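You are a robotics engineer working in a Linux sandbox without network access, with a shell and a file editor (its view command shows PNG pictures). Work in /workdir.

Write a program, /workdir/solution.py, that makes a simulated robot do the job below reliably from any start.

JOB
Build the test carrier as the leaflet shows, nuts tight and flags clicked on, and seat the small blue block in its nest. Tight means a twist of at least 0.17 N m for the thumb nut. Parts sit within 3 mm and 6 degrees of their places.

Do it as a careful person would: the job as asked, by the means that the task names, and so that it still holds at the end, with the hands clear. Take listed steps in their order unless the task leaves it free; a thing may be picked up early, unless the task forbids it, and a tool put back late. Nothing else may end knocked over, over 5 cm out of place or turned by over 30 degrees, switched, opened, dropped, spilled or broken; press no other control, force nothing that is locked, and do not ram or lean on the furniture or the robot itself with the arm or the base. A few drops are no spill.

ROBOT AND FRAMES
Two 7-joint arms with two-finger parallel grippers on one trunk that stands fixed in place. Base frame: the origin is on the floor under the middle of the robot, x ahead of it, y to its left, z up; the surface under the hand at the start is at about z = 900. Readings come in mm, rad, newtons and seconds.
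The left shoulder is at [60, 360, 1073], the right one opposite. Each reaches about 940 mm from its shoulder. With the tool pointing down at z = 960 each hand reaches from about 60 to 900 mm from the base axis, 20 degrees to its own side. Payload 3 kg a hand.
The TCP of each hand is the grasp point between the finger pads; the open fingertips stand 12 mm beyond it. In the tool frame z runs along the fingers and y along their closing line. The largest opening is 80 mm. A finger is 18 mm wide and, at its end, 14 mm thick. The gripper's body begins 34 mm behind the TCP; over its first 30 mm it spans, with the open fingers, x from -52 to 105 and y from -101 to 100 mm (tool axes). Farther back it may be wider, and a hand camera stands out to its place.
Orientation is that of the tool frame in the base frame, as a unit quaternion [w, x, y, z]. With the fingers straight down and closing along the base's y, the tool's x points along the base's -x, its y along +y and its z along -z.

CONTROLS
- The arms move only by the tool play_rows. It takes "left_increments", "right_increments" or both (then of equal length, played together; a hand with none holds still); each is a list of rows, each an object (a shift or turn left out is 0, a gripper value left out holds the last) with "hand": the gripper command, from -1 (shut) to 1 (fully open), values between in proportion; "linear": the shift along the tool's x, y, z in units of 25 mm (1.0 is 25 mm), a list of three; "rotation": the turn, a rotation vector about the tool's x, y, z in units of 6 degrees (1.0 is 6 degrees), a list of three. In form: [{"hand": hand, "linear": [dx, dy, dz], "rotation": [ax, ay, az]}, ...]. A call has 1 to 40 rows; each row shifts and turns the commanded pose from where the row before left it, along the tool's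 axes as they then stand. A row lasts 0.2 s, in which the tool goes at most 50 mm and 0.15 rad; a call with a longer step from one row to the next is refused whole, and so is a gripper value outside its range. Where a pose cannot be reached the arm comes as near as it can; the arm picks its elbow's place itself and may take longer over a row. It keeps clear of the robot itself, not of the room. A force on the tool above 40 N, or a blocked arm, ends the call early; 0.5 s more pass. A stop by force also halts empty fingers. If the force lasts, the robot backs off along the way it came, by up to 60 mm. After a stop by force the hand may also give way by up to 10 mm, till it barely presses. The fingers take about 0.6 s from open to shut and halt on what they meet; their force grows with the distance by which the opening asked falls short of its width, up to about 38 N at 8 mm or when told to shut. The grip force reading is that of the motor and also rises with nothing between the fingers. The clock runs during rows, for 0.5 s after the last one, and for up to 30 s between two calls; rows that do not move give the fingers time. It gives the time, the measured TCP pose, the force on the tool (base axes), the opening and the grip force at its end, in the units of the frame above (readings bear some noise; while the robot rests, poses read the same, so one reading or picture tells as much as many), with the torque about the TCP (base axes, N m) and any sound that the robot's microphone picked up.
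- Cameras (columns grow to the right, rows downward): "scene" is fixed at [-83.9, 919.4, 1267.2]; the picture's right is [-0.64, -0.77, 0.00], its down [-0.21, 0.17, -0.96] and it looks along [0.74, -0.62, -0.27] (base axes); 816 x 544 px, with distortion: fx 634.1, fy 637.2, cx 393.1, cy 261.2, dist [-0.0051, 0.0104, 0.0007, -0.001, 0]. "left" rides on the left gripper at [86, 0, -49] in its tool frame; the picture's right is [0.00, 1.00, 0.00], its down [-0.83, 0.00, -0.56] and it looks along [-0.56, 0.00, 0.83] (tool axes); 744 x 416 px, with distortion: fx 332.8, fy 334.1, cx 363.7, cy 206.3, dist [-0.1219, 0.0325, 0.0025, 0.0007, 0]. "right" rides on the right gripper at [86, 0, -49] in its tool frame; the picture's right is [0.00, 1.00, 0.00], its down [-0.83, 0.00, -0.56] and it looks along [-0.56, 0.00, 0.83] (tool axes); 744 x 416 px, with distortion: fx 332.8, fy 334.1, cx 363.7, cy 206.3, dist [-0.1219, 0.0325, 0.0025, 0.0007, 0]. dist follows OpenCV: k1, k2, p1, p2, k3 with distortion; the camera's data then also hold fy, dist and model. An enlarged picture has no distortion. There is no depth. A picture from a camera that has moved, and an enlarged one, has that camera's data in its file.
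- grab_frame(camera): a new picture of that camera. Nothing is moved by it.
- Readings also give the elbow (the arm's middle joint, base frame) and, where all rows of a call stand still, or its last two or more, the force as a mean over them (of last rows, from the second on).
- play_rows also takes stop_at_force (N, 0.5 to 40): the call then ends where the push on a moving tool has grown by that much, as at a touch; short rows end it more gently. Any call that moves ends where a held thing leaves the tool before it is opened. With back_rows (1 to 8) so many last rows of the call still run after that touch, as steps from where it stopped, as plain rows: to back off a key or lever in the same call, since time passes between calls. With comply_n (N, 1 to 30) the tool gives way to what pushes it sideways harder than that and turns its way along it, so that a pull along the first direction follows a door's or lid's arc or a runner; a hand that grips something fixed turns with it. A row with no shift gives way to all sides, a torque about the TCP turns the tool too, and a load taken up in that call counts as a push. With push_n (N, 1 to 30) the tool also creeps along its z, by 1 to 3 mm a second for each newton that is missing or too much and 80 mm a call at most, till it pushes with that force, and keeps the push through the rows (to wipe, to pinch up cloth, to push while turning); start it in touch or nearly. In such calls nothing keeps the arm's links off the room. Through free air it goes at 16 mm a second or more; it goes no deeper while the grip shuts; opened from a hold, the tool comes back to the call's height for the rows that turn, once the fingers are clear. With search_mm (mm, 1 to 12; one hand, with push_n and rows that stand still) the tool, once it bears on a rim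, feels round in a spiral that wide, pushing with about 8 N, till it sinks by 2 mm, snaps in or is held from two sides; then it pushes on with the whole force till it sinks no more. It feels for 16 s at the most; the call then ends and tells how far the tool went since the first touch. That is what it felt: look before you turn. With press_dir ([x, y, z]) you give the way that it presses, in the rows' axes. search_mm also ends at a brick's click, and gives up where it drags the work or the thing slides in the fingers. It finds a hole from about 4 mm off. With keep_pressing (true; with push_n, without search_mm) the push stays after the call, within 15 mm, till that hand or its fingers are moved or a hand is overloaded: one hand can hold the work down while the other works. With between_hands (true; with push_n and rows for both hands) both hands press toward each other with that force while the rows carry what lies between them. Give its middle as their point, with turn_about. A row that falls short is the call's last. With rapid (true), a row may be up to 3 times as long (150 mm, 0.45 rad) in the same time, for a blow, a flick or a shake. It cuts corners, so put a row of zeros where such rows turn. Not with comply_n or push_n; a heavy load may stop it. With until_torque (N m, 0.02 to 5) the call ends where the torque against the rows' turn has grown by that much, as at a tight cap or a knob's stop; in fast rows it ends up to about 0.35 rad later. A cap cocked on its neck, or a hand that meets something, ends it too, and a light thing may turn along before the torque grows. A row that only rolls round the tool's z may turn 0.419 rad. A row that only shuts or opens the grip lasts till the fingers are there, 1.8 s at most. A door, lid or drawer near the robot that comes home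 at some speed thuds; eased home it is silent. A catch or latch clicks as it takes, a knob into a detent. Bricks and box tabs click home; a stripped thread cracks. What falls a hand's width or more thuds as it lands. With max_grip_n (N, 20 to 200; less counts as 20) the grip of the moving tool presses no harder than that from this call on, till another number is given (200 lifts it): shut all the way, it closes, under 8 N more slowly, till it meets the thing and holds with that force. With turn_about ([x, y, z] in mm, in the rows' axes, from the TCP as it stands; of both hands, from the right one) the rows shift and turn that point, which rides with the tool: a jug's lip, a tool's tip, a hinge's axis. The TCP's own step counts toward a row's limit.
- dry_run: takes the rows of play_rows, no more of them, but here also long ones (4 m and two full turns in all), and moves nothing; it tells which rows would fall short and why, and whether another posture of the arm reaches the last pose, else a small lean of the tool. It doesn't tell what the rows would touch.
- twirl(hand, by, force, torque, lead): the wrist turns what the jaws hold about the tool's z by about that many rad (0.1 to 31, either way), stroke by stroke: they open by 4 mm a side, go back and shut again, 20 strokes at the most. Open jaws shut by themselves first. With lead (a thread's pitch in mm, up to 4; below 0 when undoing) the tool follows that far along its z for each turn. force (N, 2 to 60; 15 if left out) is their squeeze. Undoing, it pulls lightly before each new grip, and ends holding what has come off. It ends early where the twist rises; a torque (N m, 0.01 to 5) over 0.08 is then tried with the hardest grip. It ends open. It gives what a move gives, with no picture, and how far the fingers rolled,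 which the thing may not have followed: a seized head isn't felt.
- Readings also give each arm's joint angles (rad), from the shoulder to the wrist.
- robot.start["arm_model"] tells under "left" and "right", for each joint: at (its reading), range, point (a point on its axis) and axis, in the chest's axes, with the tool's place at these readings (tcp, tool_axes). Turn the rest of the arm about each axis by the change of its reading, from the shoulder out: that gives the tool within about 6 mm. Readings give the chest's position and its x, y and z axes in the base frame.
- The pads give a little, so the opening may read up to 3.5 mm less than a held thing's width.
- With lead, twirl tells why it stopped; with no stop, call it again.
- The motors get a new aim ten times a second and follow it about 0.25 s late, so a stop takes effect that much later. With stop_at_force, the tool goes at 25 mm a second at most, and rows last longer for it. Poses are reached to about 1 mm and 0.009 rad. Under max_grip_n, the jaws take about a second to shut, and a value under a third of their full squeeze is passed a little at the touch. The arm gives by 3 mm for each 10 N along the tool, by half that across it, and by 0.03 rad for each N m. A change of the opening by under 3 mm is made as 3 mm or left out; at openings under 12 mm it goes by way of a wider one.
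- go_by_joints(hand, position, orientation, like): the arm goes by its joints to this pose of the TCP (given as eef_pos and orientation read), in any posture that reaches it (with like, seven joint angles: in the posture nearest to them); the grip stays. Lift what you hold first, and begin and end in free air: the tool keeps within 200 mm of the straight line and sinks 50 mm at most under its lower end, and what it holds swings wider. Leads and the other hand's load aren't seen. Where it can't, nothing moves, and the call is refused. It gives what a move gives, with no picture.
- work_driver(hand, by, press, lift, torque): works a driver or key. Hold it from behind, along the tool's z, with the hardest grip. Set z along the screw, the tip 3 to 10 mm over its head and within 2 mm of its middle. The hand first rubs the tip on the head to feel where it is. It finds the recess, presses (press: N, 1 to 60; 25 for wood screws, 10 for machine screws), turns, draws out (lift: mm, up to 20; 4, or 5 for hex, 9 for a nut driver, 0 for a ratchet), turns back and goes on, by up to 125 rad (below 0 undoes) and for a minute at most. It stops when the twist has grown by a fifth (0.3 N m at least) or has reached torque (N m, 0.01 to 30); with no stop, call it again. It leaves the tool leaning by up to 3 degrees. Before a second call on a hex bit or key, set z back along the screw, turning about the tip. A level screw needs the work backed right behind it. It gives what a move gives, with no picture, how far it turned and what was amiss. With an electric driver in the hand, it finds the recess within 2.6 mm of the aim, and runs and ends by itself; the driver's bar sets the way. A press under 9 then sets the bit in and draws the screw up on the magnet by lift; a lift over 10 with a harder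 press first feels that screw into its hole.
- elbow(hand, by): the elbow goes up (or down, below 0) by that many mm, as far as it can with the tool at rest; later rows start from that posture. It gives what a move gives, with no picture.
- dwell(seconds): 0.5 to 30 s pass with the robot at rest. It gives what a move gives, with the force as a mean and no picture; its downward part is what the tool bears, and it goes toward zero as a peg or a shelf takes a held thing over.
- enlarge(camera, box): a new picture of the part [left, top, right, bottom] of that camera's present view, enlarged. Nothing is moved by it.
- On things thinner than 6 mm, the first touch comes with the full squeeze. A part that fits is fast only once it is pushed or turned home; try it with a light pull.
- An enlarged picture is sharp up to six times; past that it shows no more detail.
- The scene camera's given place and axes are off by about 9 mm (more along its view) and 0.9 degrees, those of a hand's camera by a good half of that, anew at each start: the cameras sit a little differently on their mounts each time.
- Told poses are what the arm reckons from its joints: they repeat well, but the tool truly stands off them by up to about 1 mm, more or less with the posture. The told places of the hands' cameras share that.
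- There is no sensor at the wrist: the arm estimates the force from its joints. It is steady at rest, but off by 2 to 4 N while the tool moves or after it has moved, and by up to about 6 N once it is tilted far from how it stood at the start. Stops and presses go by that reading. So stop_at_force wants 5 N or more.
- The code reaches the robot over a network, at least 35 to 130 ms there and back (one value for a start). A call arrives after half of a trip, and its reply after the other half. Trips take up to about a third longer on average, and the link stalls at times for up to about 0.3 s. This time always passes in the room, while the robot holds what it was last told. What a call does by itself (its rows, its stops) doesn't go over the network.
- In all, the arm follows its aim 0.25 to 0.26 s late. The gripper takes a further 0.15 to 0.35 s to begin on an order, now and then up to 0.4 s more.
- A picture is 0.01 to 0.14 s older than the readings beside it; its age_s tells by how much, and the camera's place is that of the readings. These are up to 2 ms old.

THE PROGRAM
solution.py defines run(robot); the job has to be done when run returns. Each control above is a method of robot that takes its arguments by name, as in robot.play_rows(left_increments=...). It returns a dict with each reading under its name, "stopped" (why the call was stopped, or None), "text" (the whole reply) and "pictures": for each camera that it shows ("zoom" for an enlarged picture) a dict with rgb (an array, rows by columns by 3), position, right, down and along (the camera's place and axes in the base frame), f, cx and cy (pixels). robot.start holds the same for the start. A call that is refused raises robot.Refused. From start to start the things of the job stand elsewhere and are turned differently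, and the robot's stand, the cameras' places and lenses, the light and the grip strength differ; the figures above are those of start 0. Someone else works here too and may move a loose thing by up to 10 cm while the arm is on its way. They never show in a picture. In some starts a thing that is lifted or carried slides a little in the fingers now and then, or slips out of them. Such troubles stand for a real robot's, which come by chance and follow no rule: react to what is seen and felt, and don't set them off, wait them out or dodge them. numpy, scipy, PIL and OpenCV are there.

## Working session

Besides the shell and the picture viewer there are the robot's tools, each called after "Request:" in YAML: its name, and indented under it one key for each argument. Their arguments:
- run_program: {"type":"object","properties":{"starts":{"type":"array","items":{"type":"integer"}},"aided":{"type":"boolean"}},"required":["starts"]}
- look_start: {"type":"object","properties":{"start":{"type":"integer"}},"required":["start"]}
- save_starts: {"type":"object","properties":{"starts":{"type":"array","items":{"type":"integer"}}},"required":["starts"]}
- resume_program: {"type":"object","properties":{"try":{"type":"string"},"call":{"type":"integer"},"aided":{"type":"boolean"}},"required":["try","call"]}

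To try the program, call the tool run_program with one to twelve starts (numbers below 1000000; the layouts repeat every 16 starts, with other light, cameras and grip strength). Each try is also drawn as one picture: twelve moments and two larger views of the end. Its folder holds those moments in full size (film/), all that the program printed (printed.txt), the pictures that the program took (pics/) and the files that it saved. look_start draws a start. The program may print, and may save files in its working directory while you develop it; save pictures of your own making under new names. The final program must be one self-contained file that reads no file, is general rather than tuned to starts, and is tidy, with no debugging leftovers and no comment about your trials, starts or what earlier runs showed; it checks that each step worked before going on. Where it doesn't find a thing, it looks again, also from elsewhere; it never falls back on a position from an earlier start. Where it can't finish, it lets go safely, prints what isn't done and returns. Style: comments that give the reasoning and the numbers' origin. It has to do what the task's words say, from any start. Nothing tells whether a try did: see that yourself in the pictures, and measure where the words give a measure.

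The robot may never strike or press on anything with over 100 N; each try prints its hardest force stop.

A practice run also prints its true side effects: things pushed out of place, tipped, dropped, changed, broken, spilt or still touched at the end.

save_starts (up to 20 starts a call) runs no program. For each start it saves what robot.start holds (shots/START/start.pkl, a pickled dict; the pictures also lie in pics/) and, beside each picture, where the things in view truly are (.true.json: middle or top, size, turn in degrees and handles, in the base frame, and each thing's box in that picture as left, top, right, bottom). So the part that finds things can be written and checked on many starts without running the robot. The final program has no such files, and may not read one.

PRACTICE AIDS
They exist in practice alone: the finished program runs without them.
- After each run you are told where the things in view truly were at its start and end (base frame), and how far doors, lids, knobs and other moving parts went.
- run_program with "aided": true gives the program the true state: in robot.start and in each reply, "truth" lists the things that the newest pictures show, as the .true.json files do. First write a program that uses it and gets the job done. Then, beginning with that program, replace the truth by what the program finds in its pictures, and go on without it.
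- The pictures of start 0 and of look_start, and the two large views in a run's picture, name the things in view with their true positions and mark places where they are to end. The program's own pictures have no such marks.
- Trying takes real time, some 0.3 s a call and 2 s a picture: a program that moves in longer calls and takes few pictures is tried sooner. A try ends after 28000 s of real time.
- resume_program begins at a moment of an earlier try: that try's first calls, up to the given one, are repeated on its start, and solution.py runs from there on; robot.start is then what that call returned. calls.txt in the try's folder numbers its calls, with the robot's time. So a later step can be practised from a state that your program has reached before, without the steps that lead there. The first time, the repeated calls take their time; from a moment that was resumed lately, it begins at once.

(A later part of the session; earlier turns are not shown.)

```bash
cd /workdir && cat src/40_arm.py src/60_bench.py
```

```text
# ---------------------------------------------------------------------------------------- arms

DOWN = turn('y', 180)   # the tool with its fingers straight down and its camera towards -x
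FULL_FRAME = [0, 0, 744, 416]

# What stands out from the fingers, in the tool frame, measured in pictures of the hand.
HAND = [box((-19, 19), (-102, 102), (-64, -34)), box((-24, 24), (-102, 102), (-100, -64)),   # body
        box((-53, -24), (-17, 17), (-85, -47)),     # plug
        box((73, 111), (-16, 16), (-86, -48)),      # camera
        box((24, 80), (-10, 10), (-100, -68)),      # its stalk
        box((-24, 24), (-100, 92), (-165, -100)),   # lead and guide handle
        cylinder(45, (-260, -100))]                 # last link
# The links' lengths follow from the arm model's joint points.
UPPER_ARM, FOREARM, WRIST_ASIDE, WRIST_BEHIND = 326.6, 392.8, 88.0, 207.0
LINK_RADIUS, BULGE = 55.0, 75.0   # the forearm bulges to its left at the wrist
LONGEST_STRETCH = UPPER_ARM + FOREARM - 4   # just short of the straight arm
SCANT = -2.0    # the least room that will do: it leaves the hand 2 mm
PLENTY = 22.0   # more room than this makes no difference


class Cloud:
    """Points all over some things, to measure room against. For work around one place, low
    points far from it are left out: no part of the arm comes down there."""

    def __init__(self, things, place=None):
        points = np.vstack([np.zeros((0, 3))] + [thing.points() for thing in things])
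        if place is not None:
            points = points[4 * (points[:, 2] - COUNTER) > np.hypot(*(points[:, :2] - place[:2, 3]).T) - 125]
        self.points = points[np.argsort(points[:, 2])].T.astype(np.float32, order='C')

    def above(self, z):
        return self.points[:, np.searchsorted(self.points[2], np.float32(z - PLENTY)):]

    def gap(self, solids, pose):
        """How near the solids of something at this pose come to a point or to the counter."""
        lowest, back = min(solid.lowest(pose) for solid in solids), inverse(pose).astype(np.float32)
        least = min(PLENTY, lowest - COUNTER)
        points = back[:3, :3] @ self.above(lowest) + back[:3, 3:]
        bounds = np.array([solid.bounds for solid in solids], np.float32) + np.float32([[[-PLENTY]], [[PLENTY]]])
        points = points[:, ((points > bounds[:, 0].min(0)) & (points < bounds[:, 1].max(0))).all(0)]
        for solid, (low, high) in zip(solids, bounds):
            near = points[:, ((points > low) & (points < high)).all(0)]
            if near.size:
                least = min(least, solid.distance(near.T).min())
        return least

    def link_gap(self, start, end):
        """The same for a link of the arm between two points."""
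        points = self.above(min(start[2], end[2]) - LINK_RADIUS) - np.float32(start)[:, None]
        link = np.float32(end - start)
        aside = points - link[:, None] * np.clip(link @ points / (link @ link), 0, 1)
        return np.sqrt((aside * aside).sum(0).min(initial=1e6)) - LINK_RADIUS


class Arm(Thing):
    """One arm with its gripper and camera. As a thing it is the tool frame, which carries parts."""

    def __init__(self, robot, side, readings):
        self.robot, self.side, self.readings, self.on = robot, side, readings, None
        self.camera = Thing(None, nominal_mount())
        self.aim = self.pose   # rows start from the pose last asked for, not from the one reached
        self.way_back, self.has_heard_snap = [], False
        model = robot.start['arm_model'][side]
        self.shoulder = np.add(readings['chest position'], model['point'][0])
        self.outward = np.sign(self.shoulder[1])
        self.waiting = shift(340, 520 * self.outward, 1250) @ DOWN   # out of the other arm's way
        # The last joint turns with the tool's yaw against the arm's own heading.
        limits = np.degrees(model['range'][6]) * np.sign(model['axis'][6][2])
        self.middle_roll, self.most_roll = limits.mean(), np.ptp(limits) / 2 - 14

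    @property
    def local(self):
        w, *xyz = self.readings[self.side + '_orientation']
        pose = shift(*self.readings[self.side + '_eef_pos'])
        pose[:3, :3] = Rotation.from_quat([*xyz, w]).as_matrix()
        return pose

    @property
    def opening(self):
        return self.readings[self.side + '_width']

    @property
    def is_squeezing(self):
        return self.readings[self.side + '_finger_force'] > 3   # open fingers read 0.1 N

    # Poses are blended as place, roll, tilt and lean, so that the last joint stays in its range.

    def numbers(self, pose):
        axes = pose @ DOWN
        roll = wrap(heading(axes[:, 0]) - heading(pose[:3, 3] - self.shoulder) - self.middle_roll)
        return np.array([*pose[:3, 3], roll, np.degrees(np.arcsin(-axes[2, 0])), heading(axes[2, 2:0:-1])])

    def pose_of(self, numbers):
        yaw = numbers[3] + heading(numbers[:3] - self.shoulder) + self.middle_roll
        return shift(*numbers[:3]) @ turn('z', yaw) @ turn('y', numbers[4]) @ turn('x', numbers[5]) @ DOWN

    def between(self, start, end, step, angle):
        """The poses after start up to end, at most a step and an angle apart."""
        first = self.numbers(start)
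        way = self.numbers(end) - first
        # The hand swings with the arm, and fastest where it passes nearest to the shoulder.
        headings = heading((first[:3] + np.linspace(0, 1, 17)[:, None] * way[:3] - self.shoulder).T)
        swing = np.abs(16 * wrap(np.diff(headings)) + way[3]).max()
        count = int(max(np.linalg.norm(way[:3]) / step, np.hypot(swing + abs(way[5]), way[4]) / angle)) + 1
        return [self.pose_of(first + way * k / count) for k in range(1, count + 1)]

    def joints(self, tool):
        """Where the last joint and the wrist are for this tool pose."""
        axis = tool[:3, 2]
        last = tool[:3, 3] - WRIST_BEHIND * axis
        back = self.shoulder - last
        return last, last + WRIST_ASIDE * unit(back - (back @ axis) * axis)

    def stretch(self, tool):
        return np.linalg.norm(self.joints(tool)[1] - self.shoulder)

    def elbow(self, wrist):
        """Where the elbow is for this place of the wrist: as high as it can be."""
        stretch, ahead = np.linalg.norm(wrist - self.shoulder), unit(wrist - self.shoulder)
        along = (stretch ** 2 + UPPER_ARM ** 2 - FOREARM ** 2) / (2 * stretch)
        aside = np.sqrt(max(0.0, UPPER_ARM ** 2 - along ** 2))
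        return self.shoulder + along * ahead + aside * unit((0, 0, 1) - ahead[2] * ahead)

    def reserve(self, tool):
        """How far within the arm's reach a pose is; below 0 it is out of reach. More than 340 mm
        over the middle, the hand would meet the other arm where that one waits. The wrist bends
        one way only: to point the hand higher than the forearm, it would have to flip over."""
        stretch, wrist = self.stretch(tool), self.joints(tool)[1]
        forearm = unit(wrist - self.elbow(wrist))
        under = unit(forearm[2] * forearm - (0, 0, 1)) * np.sign(forearm[:2] @ (wrist - self.shoulder)[:2])
        return min(LONGEST_STRETCH - stretch, stretch - 290, tool[1, 3] * self.outward + 340,
                   self.most_roll - abs(self.numbers(tool)[3]), 2 * (np.degrees(tool[:3, 2] @ under) - 4))

    def links(self, tool):
        """The ends of the wrist's and the forearm's links for this tool pose."""
        last, wrist = self.joints(tool)
        elbow = self.elbow(wrist)
        bulge = wrist + BULGE * unit(np.cross(wrist - self.shoulder, tool[:3, 2]))
        return (last, wrist), (wrist, elbow), (bulge, (wrist + elbow) / 2)

    def gaps(self, tool, opening, cloud):
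        """The room of the hand, the fingers and the links, beyond what the errors of seeing and
        moving need. The fingers' place is known best and they have to work close to things, so
        their millimetres count threefold."""
        yield cloud.gap(HAND, tool) - 4
        yield 3 * (cloud.gap(fingers(round(opening)).solids, tool) - 1)
        yield min(cloud.link_gap(*ends) for ends in self.links(tool)) - 6

    def room(self, tools, opening, cloud, hopeless=SCANT):
        """The least reserve or gap at any of these poses. Once it is less than hopeless, no more is measured."""
        least = PLENTY
        for room in itertools.chain(map(self.reserve, tools), *(self.gaps(tool, opening, cloud) for tool in tools)):
            least = min(least, room)
            if least < hopeless:
                break
        return least

    def call(self, control, **arguments):
        try:
            reply = getattr(self.robot, control)(**arguments)
        except self.robot.Refused as refusal:
            raise Trouble(f'the robot has refused a call ({refusal})') from refusal
        self.readings.update(reply)
        self.has_heard_snap |= 'snap' in reply['text']
        if reply['stopped'] or control == 'twirl':
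            self.aim = self.pose
        if 'left the tool' in (reply['stopped'] or ''):
            raise Slip(f'a part has slipped out of the {self.side} hand')
        return reply

    def play(self, rows, **options):
        """Plays rows, in as many calls as they need, and gives the last reply."""
        for first in range(0, len(rows), 40):
            reply = self.call('play_rows', **{self.side + '_increments': rows[first:first + 40]}, **options)
            if reply['stopped']:
                break
        return reply

    def rows_through(self, poses):
        steps = [inverse(before) @ after for before, after in itertools.pairwise([self.aim] + poses)]
        return [{'linear': list(step[:3, 3] / 25),
                 'rotation': list(Rotation.from_matrix(step[:3, :3]).as_rotvec(degrees=True) / 6)} for step in steps]

    def follow(self, poses, opening=None, stop_at=None):
        """Goes through the poses, one to a row. With stop_at it ends at a push of so many
        newtons; without, it has to get there."""
        rows = self.rows_through(poses)
        if opening is not None:
            rows[0]['hand'] = opening / 40 - 1
        # The arm lags: two still rows let it come to rest.
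        reply = self.play(rows, stop_at_force=stop_at) if stop_at else self.play(rows + [{}, {}])
        if stop_at and reply['stopped']:   # the robot's aim is then the point of the way that the tool has reached
            nearest = min(poses, key=lambda pose: np.linalg.norm((pose - self.pose)[:3, 3]))
            self.aim = raised(nearest, self.pose[2, 3] - nearest[2, 3])
            return reply
        miss = np.linalg.norm((self.pose - poses[-1])[:3, 3])
        if reply['stopped'] or miss > 8:
            self.aim = self.pose
            raise Trouble(f"the {self.side} hand stopped {miss:.0f} mm short ({reply['stopped']})")
        self.aim = poses[-1]
        return reply

    def move(self, *goals, speed=200, **how):
        """Goes straight from goal to goal, at speed mm/s."""
        poses = [self.aim]
        for goal in goals:
            poses += self.between(poses[-1], goal, speed / 5, 7)
        return self.follow(poses[1:], **how)

    def glide(self, *goals, **how):
        """A move from free air. It counts from where the tool is, which takes out the arm's error."""
        self.aim = self.pose
        return self.move(*goals, **how)

    def wipe(self, goal, push):
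        """Goes to the goal at 15 mm/s, pressing down with so many newtons on what is under the hand."""
        rows = self.rows_through(self.between(self.aim, goal, 3, 7))
        self.play(rows, push_n=push, press_dir=list(-self.aim[2, :3]))
        self.aim = self.pose

    def roll(self, angle, lead=0.0):
        """Turns the tool about its z, and follows a thread of this pitch."""
        count = int(abs(angle) / 23) + 1   # a row may roll by 24 degrees
        return self.follow([self.aim @ turn('z', angle * k / count) @ shift(z=lead * angle / 360 * k / count)
                            for k in range(1, count + 1)])

    @property
    def is_twisted(self):
        """On long ways the first and third joints can turn against each other, till they near their limits."""
        return np.abs(self.readings[self.side + '_joint angles'][0:3:2]).max() > 1.6

    def untwist(self):
        """Takes on the posture that the arm had at the start, with the tool where it is."""
        position, orientation = (self.readings[self.side + key] for key in ('_eef_pos', '_orientation'))
        self.call('go_by_joints', hand=self.side, position=position, orientation=orientation,
                  like=self.robot.start[self.side + '_joint angles'])
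        self.aim = self.pose

    def grip(self, opening):
        return self.play([{'hand': opening / 40 - 1}])

    def look(self):
        """A picture from the hand's camera. An enlarged one comes without distortion."""
        picture = self.call('enlarge', camera=self.side, box=FULL_FRAME)['pictures']['zoom']
        return View(picture, self.pose, self.camera, self.opening)


# ----------------------------------------------------------------------- keeping track of things

# What is looked for after the jig and the leaflet: shape, how many, and on what height it stands.
# Large things come first, so that their details are not taken for small parts.
OBSTACLES = ((CUP, 3), (MEASURE, 1))
PARTS = (BRACKET, 1, REST), (PUCK, 1, 0), (BLOCK, 1, 0), (NUT, 2, 0), (FLAG, 2, 0), (LOADED_RAIL, 1, 0), (SPACER, 2, 0)
WORK_AREA = (300, 1050), (-450, 550)
LOOKOUTS = ((450, 260, OVER_ALL, 12), (450, 100, OVER_ALL, 12), (620, 100, OVER_ALL - 20, 6),
            (620, 260, OVER_ALL - 20, 6))   # x, y to the arm's own side, z and tilt


def around(pose, reach):
    return [(middle - reach, middle + reach) for middle in pose[:2, 3]]


class Bench:
    """What is known of the things on the counter, and the looking that keeps it up to date."""

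    def __init__(self, robot):
        readings = dict(robot.start)
        self.arms = [Arm(robot, side, readings) for side in ('left', 'right')]   # the one at work first
        self.seen, self.lost, self.jig, self.counter = [], [], None, None

    @property
    def things(self):
        """The things whose places are known."""
        return [thing for thing in self.seen if not any(lost in thing.carriers() for lost in self.lost)]

    def others(self, part):
        return [thing for thing in self.things if thing is not part]

    def all(self, shape):
        return [thing for thing in self.seen if thing.shape is shape]

    def lose(self, thing):
        """Notes that a thing is not where it was thought to be."""
        thing.put(thing.pose)
        self.lost.append(thing)

    def load(self, arm):
        """The part in this hand, if any. If the fingers have shut on nothing, it is lost."""
        for part in self.things:
            if part.on is arm and arm.opening < 1.5:
                self.lose(part)
            if part.on is arm:
                return part
        return None

    def any_load(self):
        return self.load(self.arms[0]) or self.load(self.arms[1])

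    def go(self, arm, goal, opening=80):
        """Takes a hand to the goal by a clear way. An empty one opens meanwhile."""
        opening = None if self.load(arm) else opening
        route = plan_route(arm, goal, self.things)
        if not route:
            raise Trouble(f'the {arm.side} hand has no clear way to {goal[:3, 3].round()}')
        arm.way_back = [arm.pose, *route][::-1]
        arm.glide(*route, opening=opening)

    def travel(self, arm, goal, opening=80):
        """The same, after the other hand has made room."""
        if arm is not self.arms[0]:
            self.go(self.arms[0], self.arms[0].waiting)
            self.arms.reverse()
        if arm.is_twisted:
            self.go(arm, raised(arm.waiting, 60))   # the hand may sink by 50 mm meanwhile
            arm.untwist()
        self.go(arm, goal, opening)

    def look_at(self, place, heights, arms, slant=0, earlier=()):
        """A view of a place from another side than the earlier views, or None if none can be had."""
        for height, arm in itertools.product(heights, sorted(arms, key=self.arms.index)):
            tool = plan_look(arm, place[:3, 3], height, slant, self.things, [view.tool for view in earlier])
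            if tool is not None and plan_route(arm, tool, self.things):
                self.travel(arm, tool)
                return arm.look()
        return None

    def look_round(self, place, height=CARRY + 110, slant=0, arms=None):
        """Up to three views of a place from different sides; from high up till the leaflet is found.
        They are taken with empty hands, as a part in the hand would hide too much."""
        views, heights = [], (height, OVER_ALL) if self.all(LEAFLET) else (OVER_ALL,)
        arms = arms or [arm for arm in self.arms if not self.load(arm)]
        while len(views) < 3 and (view := self.look_at(place, heights, arms, slant, views)):
            views.append(view)
        return views

    def overview(self, arm):
        views = []
        for x, y, z, tilt in LOOKOUTS:
            self.travel(arm, shift(x, 10 + y * arm.outward, z) @ turn('y', tilt) @ DOWN)
            views.append(arm.look())
        find_fingers(views)
        return views

    def calibrate(self, views):
        """Fits the cameras' mounts so that all these views agree on the jig and on the fingers."""
        freedom = {view.camera: (3, 3, 3, 0.6, 0.6, 0.6) for view in views}
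        freedom[self.jig] = (5, 5, 0.5, 0, 0, 3)
        return fit([(view, thing) for view in views for thing in (self.jig, view.fingers)], freedom, (4, 2.5, 1.5, 1))

    def recheck(self, views, place, least=PRESENT):
        """Brings the loose things round a place up to date. Gives those that ought to show and do not."""
        missing = []
        for thing in self.things:
            is_near = thing.on is None and apart(thing.pose, place) < 130 + thing.shape.radius
            if is_near and is_in_view(thing, views, self.things):
                before = thing.pose
                if settle(thing, views, self.things) < least:
                    thing.put(before)
                    missing.append(thing)
        return missing

    def refind(self, overhead, place):
        """Follows the things round a place that have been shifted too. One that does not show
        anywhere is taken to be covered."""
        missing = self.recheck(overhead.views, place, GOOD_MATCH)
        for thing in list(missing):
            if thing.shape in (JIG, LEAFLET) or any(apart(other.pose, thing.pose) < 10 for other in self.others(thing)):
                continue
            levels = {COUNTER, round(thing.points()[:, 2].min())}
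            near = [other for other in self.others(thing) if other not in missing or other.shape is thing.shape]
            for again in overhead.find(thing.shape, 1, near, thing.shape.stances(levels)):
                if apart(again.pose, thing.pose) < 110:
                    thing.put(again.pose)
                    missing.remove(thing)

    def search(self, shape, near, **how):
        """Looks for one more thing of this shape from several sides: round a place, there again
        from lower down, and then all over the counter."""
        grid = [shift(x, y) for x in (480, 720) for y in (-280, -40, 200, 440)]
        grid.sort(key=lambda place: apart(place, near))
        for place, height in [(near, 110), (near, 40)] + [(place, 110) for place in grid]:
            for _ in range(2):   # what shows far off the middle has to show again from close by
                place = shift(*place[:2, 3], COUNTER)
                if not (views := self.look_round(place, CARRY + height)):
                    break
                overhead = Overhead(views, *around(place, 110 + height + shape.radius), self.all(LEAFLET))
                self.refind(overhead, place)
                if not (found := overhead.find(shape, 1, self.things, **how)):
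                    break
                if apart(found[0].pose, place) < 70:
                    return found[0]
                place = found[0].pose
        raise Gone(f'the {shape.name} is nowhere to be seen')

    def gather(self, overhead, shape, count, **how):
        """Finds so many things of a shape: in the overhead picture, or else by looking again."""
        self.seen += overhead.find(shape, count, self.things, **how)
        while len(self.all(shape)) < count:
            self.seen.append(self.search(shape, shift(600, 100), **how))
        return self.all(shape)

    def survey(self):
        """Finds all things, and with the jig's pattern the true places of the hands' cameras."""
        left, right = self.arms
        for arm in self.arms:
            arm.move(raised(arm.pose, max(0.0, OVER_ALL - arm.pose[2, 3])))
        self.go(right, right.waiting)
        views = self.overview(left)
        self.jig, = self.gather(Overhead(views, *WORK_AREA, []), JIG, 1, least=0.9)
        self.calibrate(views)
        views += self.overview(right)
        self.calibrate(views)
        overhead = Overhead(views, (300, 1000), (-100, 900), [])
        stand, = self.gather(overhead, LEAFLET, 1, yaws=np.arange(-110, -69, 1.5), least=0.9)   # it faces the robot
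        self.seen.append(Thing(BOTTLES, turn('z', -heading(stand.pose[:, 0])), stand))
        for arm in right, left:   # only views from several sides tell a camera's turn from its shift
            close = self.look_round(raised(self.jig.pose, DECK), CARRY + 20, 0, [arm])
            self.calibrate(close)
            if self.calibrate(close + [view for view in views if view.camera is arm.camera]) < PRESENT:
                raise Trouble(f"the {arm.side} camera's views of the jig do not agree")
        settle(stand, views, [], 8.0, 0)
        overhead = Overhead(views, *WORK_AREA, [stand])
        for shape, count in OBSTACLES:
            self.seen += overhead.find(shape, count, self.things)
        for shape, count, height in PARTS:
            first = self.gather(overhead, shape, count, stances=[shift(z=COUNTER + height)])[0]
            if shape is BRACKET:
                self.seen.append(Thing(REST_BAR, raised(first.pose, -REST)))
            if shape is LOADED_RAIL:
                first.shape = RAIL
                self.seen += [Thing(WASHER, first.pose @ shift(s * ON_RAIL, 0, REST)) for s in SIDES]
        self.counter = overhead.bare_counter([thing for thing in self.things if thing.shape in GRIPS])

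    def relocate(self, part, heights=()):
        """Finds a part that has been moved or has fallen. It may rest in any of its stances, on the
        counter, on something near or at one of these heights, or it may lean on something."""
        levels = {COUNTER, *heights}
        for thing in self.things:
            can_bear = thing.on or thing.shape in (JIG, REST_BAR, RAIL, PUCK)
            if can_bear and apart(thing.pose, part.pose) < 110 + thing.shape.radius:
                levels |= {thing.pose[2, 3] + solid.bounds[1][2, 0] for solid in thing.shape.solids}
        stances = part.shape.stances({round(level) for level in levels})
        part.put(self.search(part.shape, part.pose, stances=stances, may_lean=True).pose)
        self.lost.remove(part)
        if part.is_lying():   # from above, a lying spacer looks square and a flag's ends look alike
            views, others = self.look_round(shift(*part.middle()), CARRY + 10, 45), self.others(part)
            level = shift(*part.middle()[:2]) @ turn('z', heading(part.pose[:, 1]) - 90)
            poses = [inverse(level) @ part.pose] + part.shape.stances([COUNTER])
            ways = [Thing(part.shape, level @ turn('z', yaw) @ pose) for pose in poses for yaw in (0, 90, 180, 270)]
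            part.put(max(ways, key=lambda way: settle(way, views, others) + 0.5 * way.can_rest(others)).pose)

    def relocate_jig(self):
        """Finds the jig after it has been moved, together with all that sits on it."""
        yaws = heading(self.jig.pose[:, 0]) + np.arange(-90, 90, 2)
        self.jig.put(self.search(assembly(self.jig, self.seen), self.jig.pose, yaws=yaws, least=0.9).pose)
        self.lost.remove(self.jig)

    def jig_marks(self):
        """What the jig's place is told by: its belt and the large parts on it."""
        return [self.jig] + [thing for thing in self.things if thing.on is self.jig and thing.shape in (BRACKET, PUCK)]

    def find_jig(self, view, doubtful=None):
        """Measures where the jig stands, without regard to a doubtful part. Says whether it is
        still about where it was."""
        marks = [thing for thing in self.jig_marks() if thing is not doubtful]
        before = [thing.local for thing in marks]
        self.jig.put(raised(self.jig.pose, COUNTER - self.jig.pose[2, 3]))
        freedom = {thing: (0.3, 0.3, 0.2, 0, 0, 0.4) for thing in marks} | {self.jig: (3, 3, 0.6, 0, 0, 2)}
        if fit([(view, thing) for thing in marks], freedom, (3, 2, 1), self.things) >= GOOD_MATCH:
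            return True
        for thing, local in zip(marks, before):
            thing.local = local
        return False

    def check_jig(self, view):
        """Measures the jig before the hand goes down to it: in this view from where the hand is
        or else from a step aside, as a part in the hand can hide the whole belt."""
        shown = sum(len(view.visible_edges(thing, self.things)[0]) for thing in self.jig_marks())
        if shown > 40 and self.find_jig(view):
            return
        arm = self.arms[0]
        top, opening, cloud = arm.aim, arm.opening, Cloud(self.others(self.load(arm)))
        aside = max((top @ shift(y=60 * s) for s in SIDES), key=lambda tool: arm.room([tool], 80, cloud))
        self.go(arm, aside, opening)
        if not self.find_jig(arm.look()):
            self.lose(self.jig)
            raise Trouble('the jig is not where it was')
        self.go(arm, top, opening)

    def find_hold(self, view, part, guesses=()):
        """Measures how a part sits in the fingers and gives the match. It may sit as it did, or as
        one of the guesses says, or it may have slid down, swung between the pads or been taken off
        its middle. The less likely a way is, the better it has to match."""
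        arm, is_flat = part.on, part.shape.is_flat   # the pads keep only a tall part from leaning
        pinch = arm.pose @ shift(z=GRIPS[part.shape].depth)
        level = shift(*pinch[:3, 3]) @ turn('z', heading(pinch[:, 1]) - 90)

        def attempt(start, doubt):
            hold = Thing(None, level)
            part.put(start, hold)
            match = fit([(view, part)], {hold: (0.6, 0.25, 1.2, 4 if is_flat else 1.5, 2, 1.5)}, (2.5, 1.5, 1, 0.6))
            part.put(part.pose, arm)
            # Seen edge-on, all of a flat part's edges would fall on any one line in the picture.
            is_edge_on = is_flat and abs(tilt_of(part.local) + CAMERA_SLANT) < 6
            return match - doubt - is_edge_on, match, part.pose

        def best(*results):
            return max(results, key=lambda result: result[0])

        result = best(attempt(part.pose, 0), *(attempt(arm.pose @ held, 0.02) for held in guesses))
        start, stride = result[2], min(10, 200 / part.shape.radius)   # degrees that move its ends by 3.5 mm
        changes = [(0.06 + 0.03 * abs(swing), raised(pinch @ turn('y', swing * stride) @ inverse(pinch), -slide))
                   for slide, swing in itertools.product(range(0, 13, 3), range(-4, 5))]
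        changes += [(0.14, shift(*(along * level[:3, 0]))) for along in (3, -3, 6, -6)]
        for doubt, change in changes:
            if result[0] < 1 - doubt:
                result = best(result, attempt(change @ start, doubt))
        part.put(result[2], arm)
        return result[1]

    def check_hold(self, view, part, guesses=()):
        if not self.load(part.on):
            raise Slip(f'the {part.shape.name} has slipped out')
        if self.find_hold(view, part, guesses) < GOOD_MATCH:
            raise Trouble(f'the {part.shape.name} cannot be made out between the fingers')
```

```bash
cd /workdir && cat src/50_plan.py
```

```text
# ------------------------------------------------------------------------------------ planning

CARRY = COUNTER + 100      # a carried part's underside: over the bar's cups and the carrier's nuts
OVER_ALL = COUNTER + 340   # a hand this high clears the leaflet and the bottles
GRASP_PLAY, RELEASE_PLAY = 15, 9   # the fingers open this much wider than the part
AMPLE = 7.0                # room that leaves nothing to wish for
RELAY = 40.0               # the cost of setting a part down to grasp it anew
FLAT_VIEW = -12            # with the tool tilted lower, a part and its seat are seen ever flatter
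# How far the tool can tilt close to the counter, till the camera or the plug would touch it.
TILT_RANGES = (-32, 55), (-24, 50), (-16, 45)
TILTS = 0, 12, -12, 24, -24, 36, 45, 55   # those that are tried first


class Grip(NamedTuple):
    """How a part is held: the pads close on its width at height over its underside, with the
    line that lies depth beyond the TCP, at one of the offsets along the part's x. At a pinch
    they may grip spare mm higher, and askew by skew degrees, which turns the part as they close."""
    width: float
    height: float
    depth: float
    spare: float
    offsets: tuple = (0,)
    skew: float = 8


# Parts are held as deep as the fingertips may go when the part is home, so that they can slide a
# little without falling. The puck is held by its nest, off the middle so that the fingers miss its pins.
GRIPS = {
    BRACKET: Grip(28, 2.5, 5.5, 4.5, (0, 22, -22, 44, -44), 12),
    SPACER: Grip(18, 10.5, 6, 5),
    PUCK: Grip(54.6, 17.5, 5.5, 4, (17, -17)),
    WASHER: Grip(18, 1.5, 5, 4),
    NUT: Grip(25, 20.5, 5.5, 4),
    FLAG: Grip(15, 18.5, 5, 6),
    BLOCK: Grip(45, 39.5, 5, 4, (0, 13, -13), 28),
}


class Seat(NamedTuple):
    """Where a part goes: a pose on its base. It meets its stud, pin or nest at mouth mm over that
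    pose, and may be let go at any of the heights in slides, to slide the rest of the way."""
    shape: Shape
    base: Thing
    local: np.ndarray
    mouth: float
    slides: tuple = (0,)

    @property
    def pose(self):
        return self.base.pose @ self.local

    def claim(self, part):
        """Takes a part that has been found in this seat as being there. Only a nut can be lower."""
        off = inverse(self.pose) @ part.pose
        yaw = heading(off[:, 0])
        skew = wrap(yaw, self.shape.period) if self.shape.period else 0
        if part.is_upright() and np.hypot(*off[:2, 3]) < 3 and off[2, 3] < 2.5 and abs(skew) < 6:
            sunk = min(0.0, off[2, 3]) * (self.shape is NUT)
            part.put(self.pose @ shift(z=sunk) @ turn('z', yaw - skew), self.base)


def tilt_of(held):
    """How far the tool has to tilt for a part that it holds at this pose to stand upright."""
    return heading((-held[2, 2], held[0, 2]))


def effort(arm, tool):
    """What speaks against a pose: a nearly straight arm feels badly, and a long roll takes time."""
    roll = abs(arm.numbers(tool)[3] - arm.numbers(arm.pose)[3])
    return 0.2 * max(0.0, arm.stretch(tool) - 675) + 0.01 * roll


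def squeeze(room):
    """What speaks against a pose with so little room."""
    return 2.5 * max(0.0, AMPLE - room) + 10 * max(0.0, -room)


def cheapest(options, *further_costs):
    """Of options (cost, choice), the choice whose cost plus further costs is least, with that sum.
    The further costs are dear to work out, so choices that cannot win are passed over."""
    best, least = None, np.inf
    for total, choice in sorted(options, key=lambda option: option[0]):
        for further_cost in further_costs:
            if total < least:
                total += further_cost(choice)
        if total < least:
            best, least = choice, total
    return best, least


def plan_placing(arm, held, seat, cloud):
    """For a part that sits in the hand at pose held: by how much to turn it about its seat's axis
    and how far over the seat to let go (None if there is no way), and what that costs."""
    aiming = 0.6 * max(0.0, FLAT_VIEW - tilt_of(held)) ** 2 if seat.mouth else 0.0
    if aiming > 2 * RELAY:
        return None, np.inf
    width, rise = GRIPS[seat.shape].width, CARRY - seat.pose[2, 3]
    tools = {yaw: seat.pose @ turn('z', yaw) @ inverse(held) for yaw in range(0, 360, seat.shape.period or 15)}

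    def tightness(choice):
        way = [raised(tools[choice[0]], z) for z in (choice[1], (choice[1] + rise) / 2, rise)]
        room = arm.room(way, width + RELEASE_PLAY, cloud)
        if room > SCANT:
            room = min(room, arm.room(way[:1], width - 1, cloud))
        return squeeze(room) if room > SCANT else np.inf

    costs = {yaw: aiming + effort(arm, raised(tool, rise)) for yaw, tool in tools.items()}
    return cheapest([(costs[yaw] + 0.4 * (slide - seat.slides[0]), (yaw, slide))
                     for yaw in tools for slide in seat.slides], tightness)


def is_alike_all_round(part):
    return not part.shape.period and abs(part.pose[2, 2]) > 0.9


def grip_of(part, by_ends):
    """A part that lies close along something can only be taken by its ends, and laid in the open."""
    length = part.shape.height
    return Grip(length, length / 2, 5, 0, (0, 7, -7)) if by_ends else GRIPS[part.shape]


class Grasp:
    """A way to take a part. Its bends say how it departs from the plain grasp from straight above:
    offset along the part, skew, tilt about the closing line, lean across it, a shallower hold,
    a wider opening, and a step aside on the way up, as from under the leaflet. At a yaw of 90 or
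    270, a lying part is taken by its ends."""
    COSTS = np.array([0.25, 0.8, 0.35, 1.2, 1.5, 0.3, 0.3])   # for each mm or degree of a bend
    STRIDES = np.array([8, 6, 8, 5, 2, 4, 25])                # telling changes of the bends

    def __init__(self, arm, part, yaw, bends):
        by_ends = part.is_lying() and yaw % 180 > 0
        self.grip = grip = grip_of(part, by_ends)
        most = np.array([max(4, *grip.offsets), grip.skew, 60, 14, grip.spare, 80 - GRASP_PLAY - grip.width, 60])
        least = np.array([*-most[:4], -8 * (part.is_lying() and not by_ends), -8, -most[6]])
        self.arm, self.part, self.yaw, self.bends = arm, part, yaw, np.clip(bends, least, most)
        offset, skew, tilt, lean, shallow, wider, self.aside = self.bends
        self.opening = grip.width + GRASP_PLAY + wider
        line = part.pose @ turn('z', yaw) @ shift(offset, 0, grip.height + shallow) @ turn('z', -90 * by_ends)
        line = line @ turn('y', heading(line[2, 2::-2]))   # from above, also if the part lies on its side
        self.pinch = apply(inverse(part.pose), line[:3, 3])
        tool = line @ turn('z', skew + 90 * by_ends) @ turn('x', lean) @ turn('y', tilt)
        tool = tool @ DOWN @ shift(z=-grip.depth)
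        # A thin part that lies on the counter itself is taken with the very tips.
        tips = min(pad.lowest(tool) for pad in fingers(round(self.opening)).solids)
        self.tool = raised(tool, np.clip(COUNTER + 1.2 - tips, 0, max(0.0, FINGERTIP - grip.depth - shallow)))
        self.needs_tips = part.points()[:, 2].max() < COUNTER + 7
        # The way up: first straight, till the fingertips are clear of the part's place.
        step = self.aside * unit(self.tool[:2, 1])
        rise = max(60, CARRY - min(solid.lowest(part.pose) for solid in part.shape.solids))
        stops = [(0, 0), (0, 16)] + [(0.5, 26), (1, 36)] * bool(self.aside)
        self.lifts = [shift(*(share * step), z) for share, z in stops + [(1, 55), (1, rise)]]
        self.way = [lift @ self.tool for lift in self.lifts]
        self.price = np.abs(self.bends) @ self.COSTS + effort(arm, self.way[-1])
        if is_alike_all_round(part):   # then a skew is only another yaw
            self.price -= abs(skew) * self.COSTS[1]
        self.room, self.cost = -np.inf, np.inf

    def weigh(self, everything, others, hopeless=-15.0):
        """Works out the room and the cost among all things, and all others than the part."""
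        self.room = self.arm.room(self.way, self.opening, everything, hopeless)
        if self.room >= hopeless:
            self.room = min(self.room, self.arm.room(self.way[:1], self.grip.width, others, hopeless))
            for lift in self.lifts[2:4] if self.aside else ():
                self.room = min(self.room, others.gap(self.part.shape.solids, lift @ self.part.pose) - 3)
        self.cost = self.price + squeeze(self.room)
        return self

    def improved(self, clouds, tries, chance):
        """The best grasp that so many small changes at random lead to."""
        best = self
        for _ in range(tries):
            change = chance.normal(size=7) * self.STRIDES * (chance.random(7) < 0.4) * chance.uniform(0.1, 1)
            bends = np.where(chance.random(7) < 0.1, 0, best.bends + change)   # some bends prove needless
            other, hopeless = Grasp(self.arm, self.part, self.yaw, bends), min(best.room, AMPLE) - 4
            if other.price < best.cost and other.weigh(*clouds, hopeless).cost < best.cost and other.room >= hopeless:
                best = other
        return best


def clouds_for(part, things):
    return Cloud(things, part.pose), Cloud([thing for thing in things if thing is not part], part.pose)


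def plan_grasp(arms, part, seat, things, failed=(), thorough=True, by_ends=False):
    """The best grasp of a part (None if there is no room for any), and its cost. If it may be, it
    is one that takes the part straight to its seat, or else one that can set it down upright.
    Grasps like those that have failed are shunned."""
    grip, clouds, onward_costs = grip_of(part, by_ends), clouds_for(part, things), {}
    at_seat = seat and Cloud([thing for thing in things if thing is not part], seat.pose)

    def onward(grasp):
        kind = grasp.arm, grasp.yaw * (not is_alike_all_round(part)), *grasp.bends[:5].round()
        if kind not in onward_costs:
            held = inverse(grasp.tool) @ part.pose
            relay = RELAY + 2 * abs(tilt_of(held) - np.clip(tilt_of(held), *TILT_RANGES[0]))
            direct = plan_placing(grasp.arm, held, seat, at_seat)[1] if seat and part.pose[2, 2] > 0.7 else np.inf
            onward_costs[kind] = min(direct, relay)
        return onward_costs[kind]

    def handicap(grasp):   # changing arms takes time
        alike = [other.arm is grasp.arm and np.abs(other.tool - grasp.tool)[:3, :3].max() < 0.4 for other in failed]
        return 4 * (grasp.arm is not arms[0]) + 20 * sum(alike)

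    def seeds(lean, wider):
        yaws = range(90 * by_ends, 360, 15 if is_alike_all_round(part) else part.shape.period or 180)
        return [Grasp(arm, part, yaw, (offset, 0, tilt, lean, shallow, wider, 0))
                for arm, yaw, offset, shallow in itertools.product(arms, yaws, grip.offsets, (0, grip.spare - 1))
                for tilt in TILTS]

    def tightness(grasp):
        return squeeze(grasp.room) if grasp.weigh(*clouds).room > SCANT else np.inf

    pool = seeds(0, 0)
    best, cost = cheapest([(grasp.price + handicap(grasp), grasp) for grasp in pool], tightness, onward)
    if thorough and not (best and best.room > AMPLE - 2):
        # Where it is tight, many grasps are bent a little, and the more promising ones further.
        if not best:
            pool += [grasp.weigh(*clouds) for lean in (-10, 10) for grasp in seeds(lean, -7)]
        pool = sorted(pool, key=lambda grasp: grasp.cost + handicap(grasp))[:60]
        chance = np.random.default_rng(len(failed))
        for count, tries in ((24, 20), (10, 40), (5, 80), (3, 150)):
            pool.sort(key=lambda grasp: grasp.cost + handicap(grasp) + onward(grasp))
            pool = [grasp.improved(clouds, tries, chance) for grasp in pool[:count]]
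        pool = [grasp for grasp in pool + [best] if grasp and grasp.room > SCANT]
        best, cost = cheapest([(grasp.cost + handicap(grasp), grasp) for grasp in pool], onward)
    if thorough and not best and part.is_lying() and not by_ends:
        return plan_grasp(arms, part, seat, things, failed, by_ends=True)
    return best, cost


def ways_to_stand(part):
    """The ways to set down a part that is in a hand: by how many degrees it falls short of
    standing upright, and the pose in the tool frame of the level spot under it and the fingers."""
    tilts = {np.clip(tilt_of(part.local), *limits) for limits in TILT_RANGES}
    for tool in [inverse(part.local)] + [turn('y', tilt) @ DOWN for tilt in tilts]:
        pose = tool @ part.local
        points = apply(pose, part.shape.points)
        foot = min(points[:, 2].min(), *(pad.lowest(tool) - 3 for pad in fingers(0).solids))
        if min(solid.lowest(tool) for solid in HAND) > foot + 2:
            spot = shift(*points[:, :2].mean(0), foot) @ turn('z', heading(pose[:, 0]))
            yield np.degrees(np.arccos(min(1.0, pose[2, 2]))), inverse(tool) @ spot


def regrasp_cost(arms, shape, pose, seat, others):
    """What speaks against a place from which a part is to be grasped. A plain grasp costs up to 10."""
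    there = Thing(shape, pose)
    cost = plan_grasp(arms, there, seat, others + [there], thorough=False)[1] - RELAY * (seat is None)
    return np.clip(cost - 10, 0, 10 * RELAY)


def plan_staging(arms, part, seat, others, places, bounds):
    """Where and how to set down a part that is in a hand, so that it can be grasped well from
    there: the tool's pose, and by how many degrees the part then falls short of standing upright."""
    arm, shape, cloud = part.on, part.shape, Cloud(others)
    obstacles, footprint = KDTree(np.vstack([cloud.points[:2].T, bounds])), shape.points[::len(shape.points) // 60]
    ways, options = list(ways_to_stand(part)), []
    for number, place in enumerate(places):
        spot = shift(*place, COUNTER) @ turn('z', 37 * number)   # each place is tried with another turn
        if (gap := obstacles.query(apply(spot, footprint)[:, :2])[0].min()) > 12:
            cost = 0.3 * max(0, 70 - gap) + 0.02 * apart(spot, part.pose)
            options += [(cost + 2 * short, spot, short, held) for short, held in ways]

    def feasible():
        for cost, spot, short, held in sorted(options, key=lambda option: option[0]):
            placing, more = plan_placing(arm, held, Seat(shape, Thing(None, spot), np.eye(4), 0), cloud)
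            if placing:
                yield cost + more, (spot, spot @ turn('z', placing[0]) @ inverse(held), short)

    best, _ = cheapest(itertools.islice(feasible(), 40), lambda way: regrasp_cost(arms, shape, way[0], seat, others))
    if not best:
        raise Trouble(f'there is no room to set the {shape.name} down')
    return best[1:]


def plan_drag(arms, part, seat, others):
    """How to draw a part into the open with the shut fingertips pressed on it: the arm, the
    tool's pose where it touches the part, and the shift. None if there is no way."""
    shape, cloud, points = part.shape, Cloud(others), part.points()
    under = shift(*part.middle()[:2], COUNTER) @ turn('z', heading(part.pose[:, 1]) - 90)
    outline = Solid(under, np.abs(apply(inverse(under), points)).max(0) + (0, 0, 500), is_alike_all_round(part))
    counter, obstacles = cv2.convexHull(cloud.points[:2].T), cloud.points.T[outline.distance(cloud.points.T) < 110]
    if shape.is_flat:   # it comes to lie flat, even if it leans on something now
        rest, spots = under, apply(part.pose, [(offset, 0, shape.height) for offset in GRIPS[shape].offsets])
    else:
        rest, spots = part.pose, [(*under[:2, 3], points[:, 2].max())]
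    presses = []
    for arm, spot, aside, yaw, tilt in itertools.product(arms, spots, (0, 7, -7), range(0, 360, 15), TILTS):
        tool = shift(*spot) @ turn('z', heading(under[:, 0]) + yaw) @ shift(aside) @ turn('y', tilt)
        tool = tool @ DOWN @ shift(8 * np.sign(tilt), 0, -FINGERTIP)   # the tips' lowest edge
        if (room := arm.room([raised(tool, z) for z in (0, 50, 100)], 2, cloud)) > SCANT:
            cost = 0.35 * abs(tilt) + 0.25 * apart(shift(*spot), under) + 2 * abs(aside)
            presses.append((cost + squeeze(room) + effort(arm, tool), (arm, tool)))
    presses = sorted(presses, key=lambda press: press[0])[:60]

    def tightness(way, press):
        stops = [shift(*(share * way)) @ raised(press[1], z) for share, z in ((0.5, 0), (1, 0), (1, 100))]
        room = press[0].room(stops, 2, cloud)
        return squeeze(room) if room > SCANT else np.inf

    def feasible():
        for distance, angle in itertools.product((40, 60, 80, 100), range(0, 360, 15)):
            way = distance * (under @ turn('z', angle))[:3, 0]
            gaps = [outline.distance(obstacles - way * share).min(initial=15) for share in np.linspace(0, 1, 11)]
            # It may rub along what it touches now, but must not run into anything or leave the counter.
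            is_free = np.all(gaps >= np.minimum(np.maximum.accumulate(gaps), 3) - 1) and gaps[-1] > -1.5
            if is_free and cv2.pointPolygonTest(counter, (under[:3, 3] + way)[:2], False) > 0:
                press, cost = cheapest(presses, functools.partial(tightness, way))
                if press:
                    yield cost + 0.2 * distance - gaps[-1], (*press, shift(*way))

    return cheapest(feasible(), lambda drag: regrasp_cost(arms, shape, drag[2] @ rest, seat, others))[0]


def routes(arm, start, goal):
    """Ways between two poses, the shortest first: straight, higher up, or by a place nearer the
    robot, where the hand does its turning."""
    first, last = arm.numbers(start), arm.numbers(goal)
    ways = [[goal]]
    for z in (max(first[2], last[2]), CARRY + 90, OVER_ALL):
        up, over = raised(start, z - first[2]), raised(goal, z - last[2])
        ways.append([up, over, goal])
        for x, y in itertools.product((600, 480, 360), (-150, 0, 150, 300)):
            turning = [arm.pose_of(np.r_[x, y * arm.outward, z, ends[3:]]) for ends in (first, last)]
            ways += [turning + [goal], turning + [over, goal], [up] + turning + [goal]]
    return sorted(ways, key=lambda way: sum(np.linalg.norm((b - a)[:3, 3]) for a, b in zip([start] + way, way)))


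def plan_route(arm, goal, things):
    """Poses that lead to the goal clear of everything, or None if there is no way. Out of a
    corner, the hand first goes back the way it came."""
    cloud = Cloud([thing for thing in things if thing.on is not arm])
    loads = [thing for thing in things if thing.on is arm]
    opening = arm.opening if loads else 80

    def gap(tool):
        of_loads = [cloud.gap(load.shape.solids, tool @ load.local) for load in loads]
        return min(*arm.gaps(tool, opening, cloud), *of_loads)

    # A route cannot have more reserve than its ends, nor a much wider gap near them.
    reserve = min(arm.reserve(arm.pose), arm.reserve(goal)) - 2
    ends = [(end[:3, 3], gap(end) - 2) for end in (arm.pose, goal)]

    def is_free(tool, wanted):
        allowed = [least + 0.05 * np.linalg.norm(tool[:3, 3] - place) for place, least in ends]
        return arm.reserve(tool) >= min(wanted, reserve) and gap(tool) >= min(wanted, *allowed)

    def is_clear(way, wanted):
        return all(is_free(tool, wanted) for a, b in itertools.pairwise(way) for tool in arm.between(a, b, 15, 8))

    for retreat, wanted in itertools.product(([arm.pose], [arm.pose] + arm.way_back), (12, 4)):
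        if is_clear(retreat, wanted):
            for route in routes(arm, retreat[-1], goal):
                if is_clear(retreat[-1:] + route, wanted):
                    return retreat[1:] + route
    return None


def plan_look(arm, point, height, slant, things, avoid=()):
    """A tool pose at this height from which the camera looks at the point, about so many degrees
    off the vertical, past the things if it can, and not from the side of any of the poses to
    avoid; None if there is none."""
    options = []
    for yaw, tilt in itertools.product(range(0, 360, 15), (20, 10, 0, -10, -20)):
        tool = shift(z=height) @ turn('z', yaw) @ turn('y', tilt) @ DOWN
        eye = tool @ arm.camera.local
        spot = eye[:3, 3] + eye[:3, 2] * (point[2] - eye[2, 3]) / eye[2, 2]
        tool = shift(*(point - spot)) @ tool
        if all(tool[:3, 1] @ other[:3, 1] < 0.5 for other in avoid):
            options.append((0.2 * abs(CAMERA_SLANT - tilt - slant) + effort(arm, tool), tool))
    cloud = Cloud(things)

    def cover(tool):
        return 5 * sum(thing.hides(point[None], apply(tool, arm.camera.local[:3, 3]), -1)[0] for thing in things)

    return cheapest(options, cover, lambda tool: 0.0 if arm.room([tool], 80, cloud) > 12 else np.inf)[0]
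```

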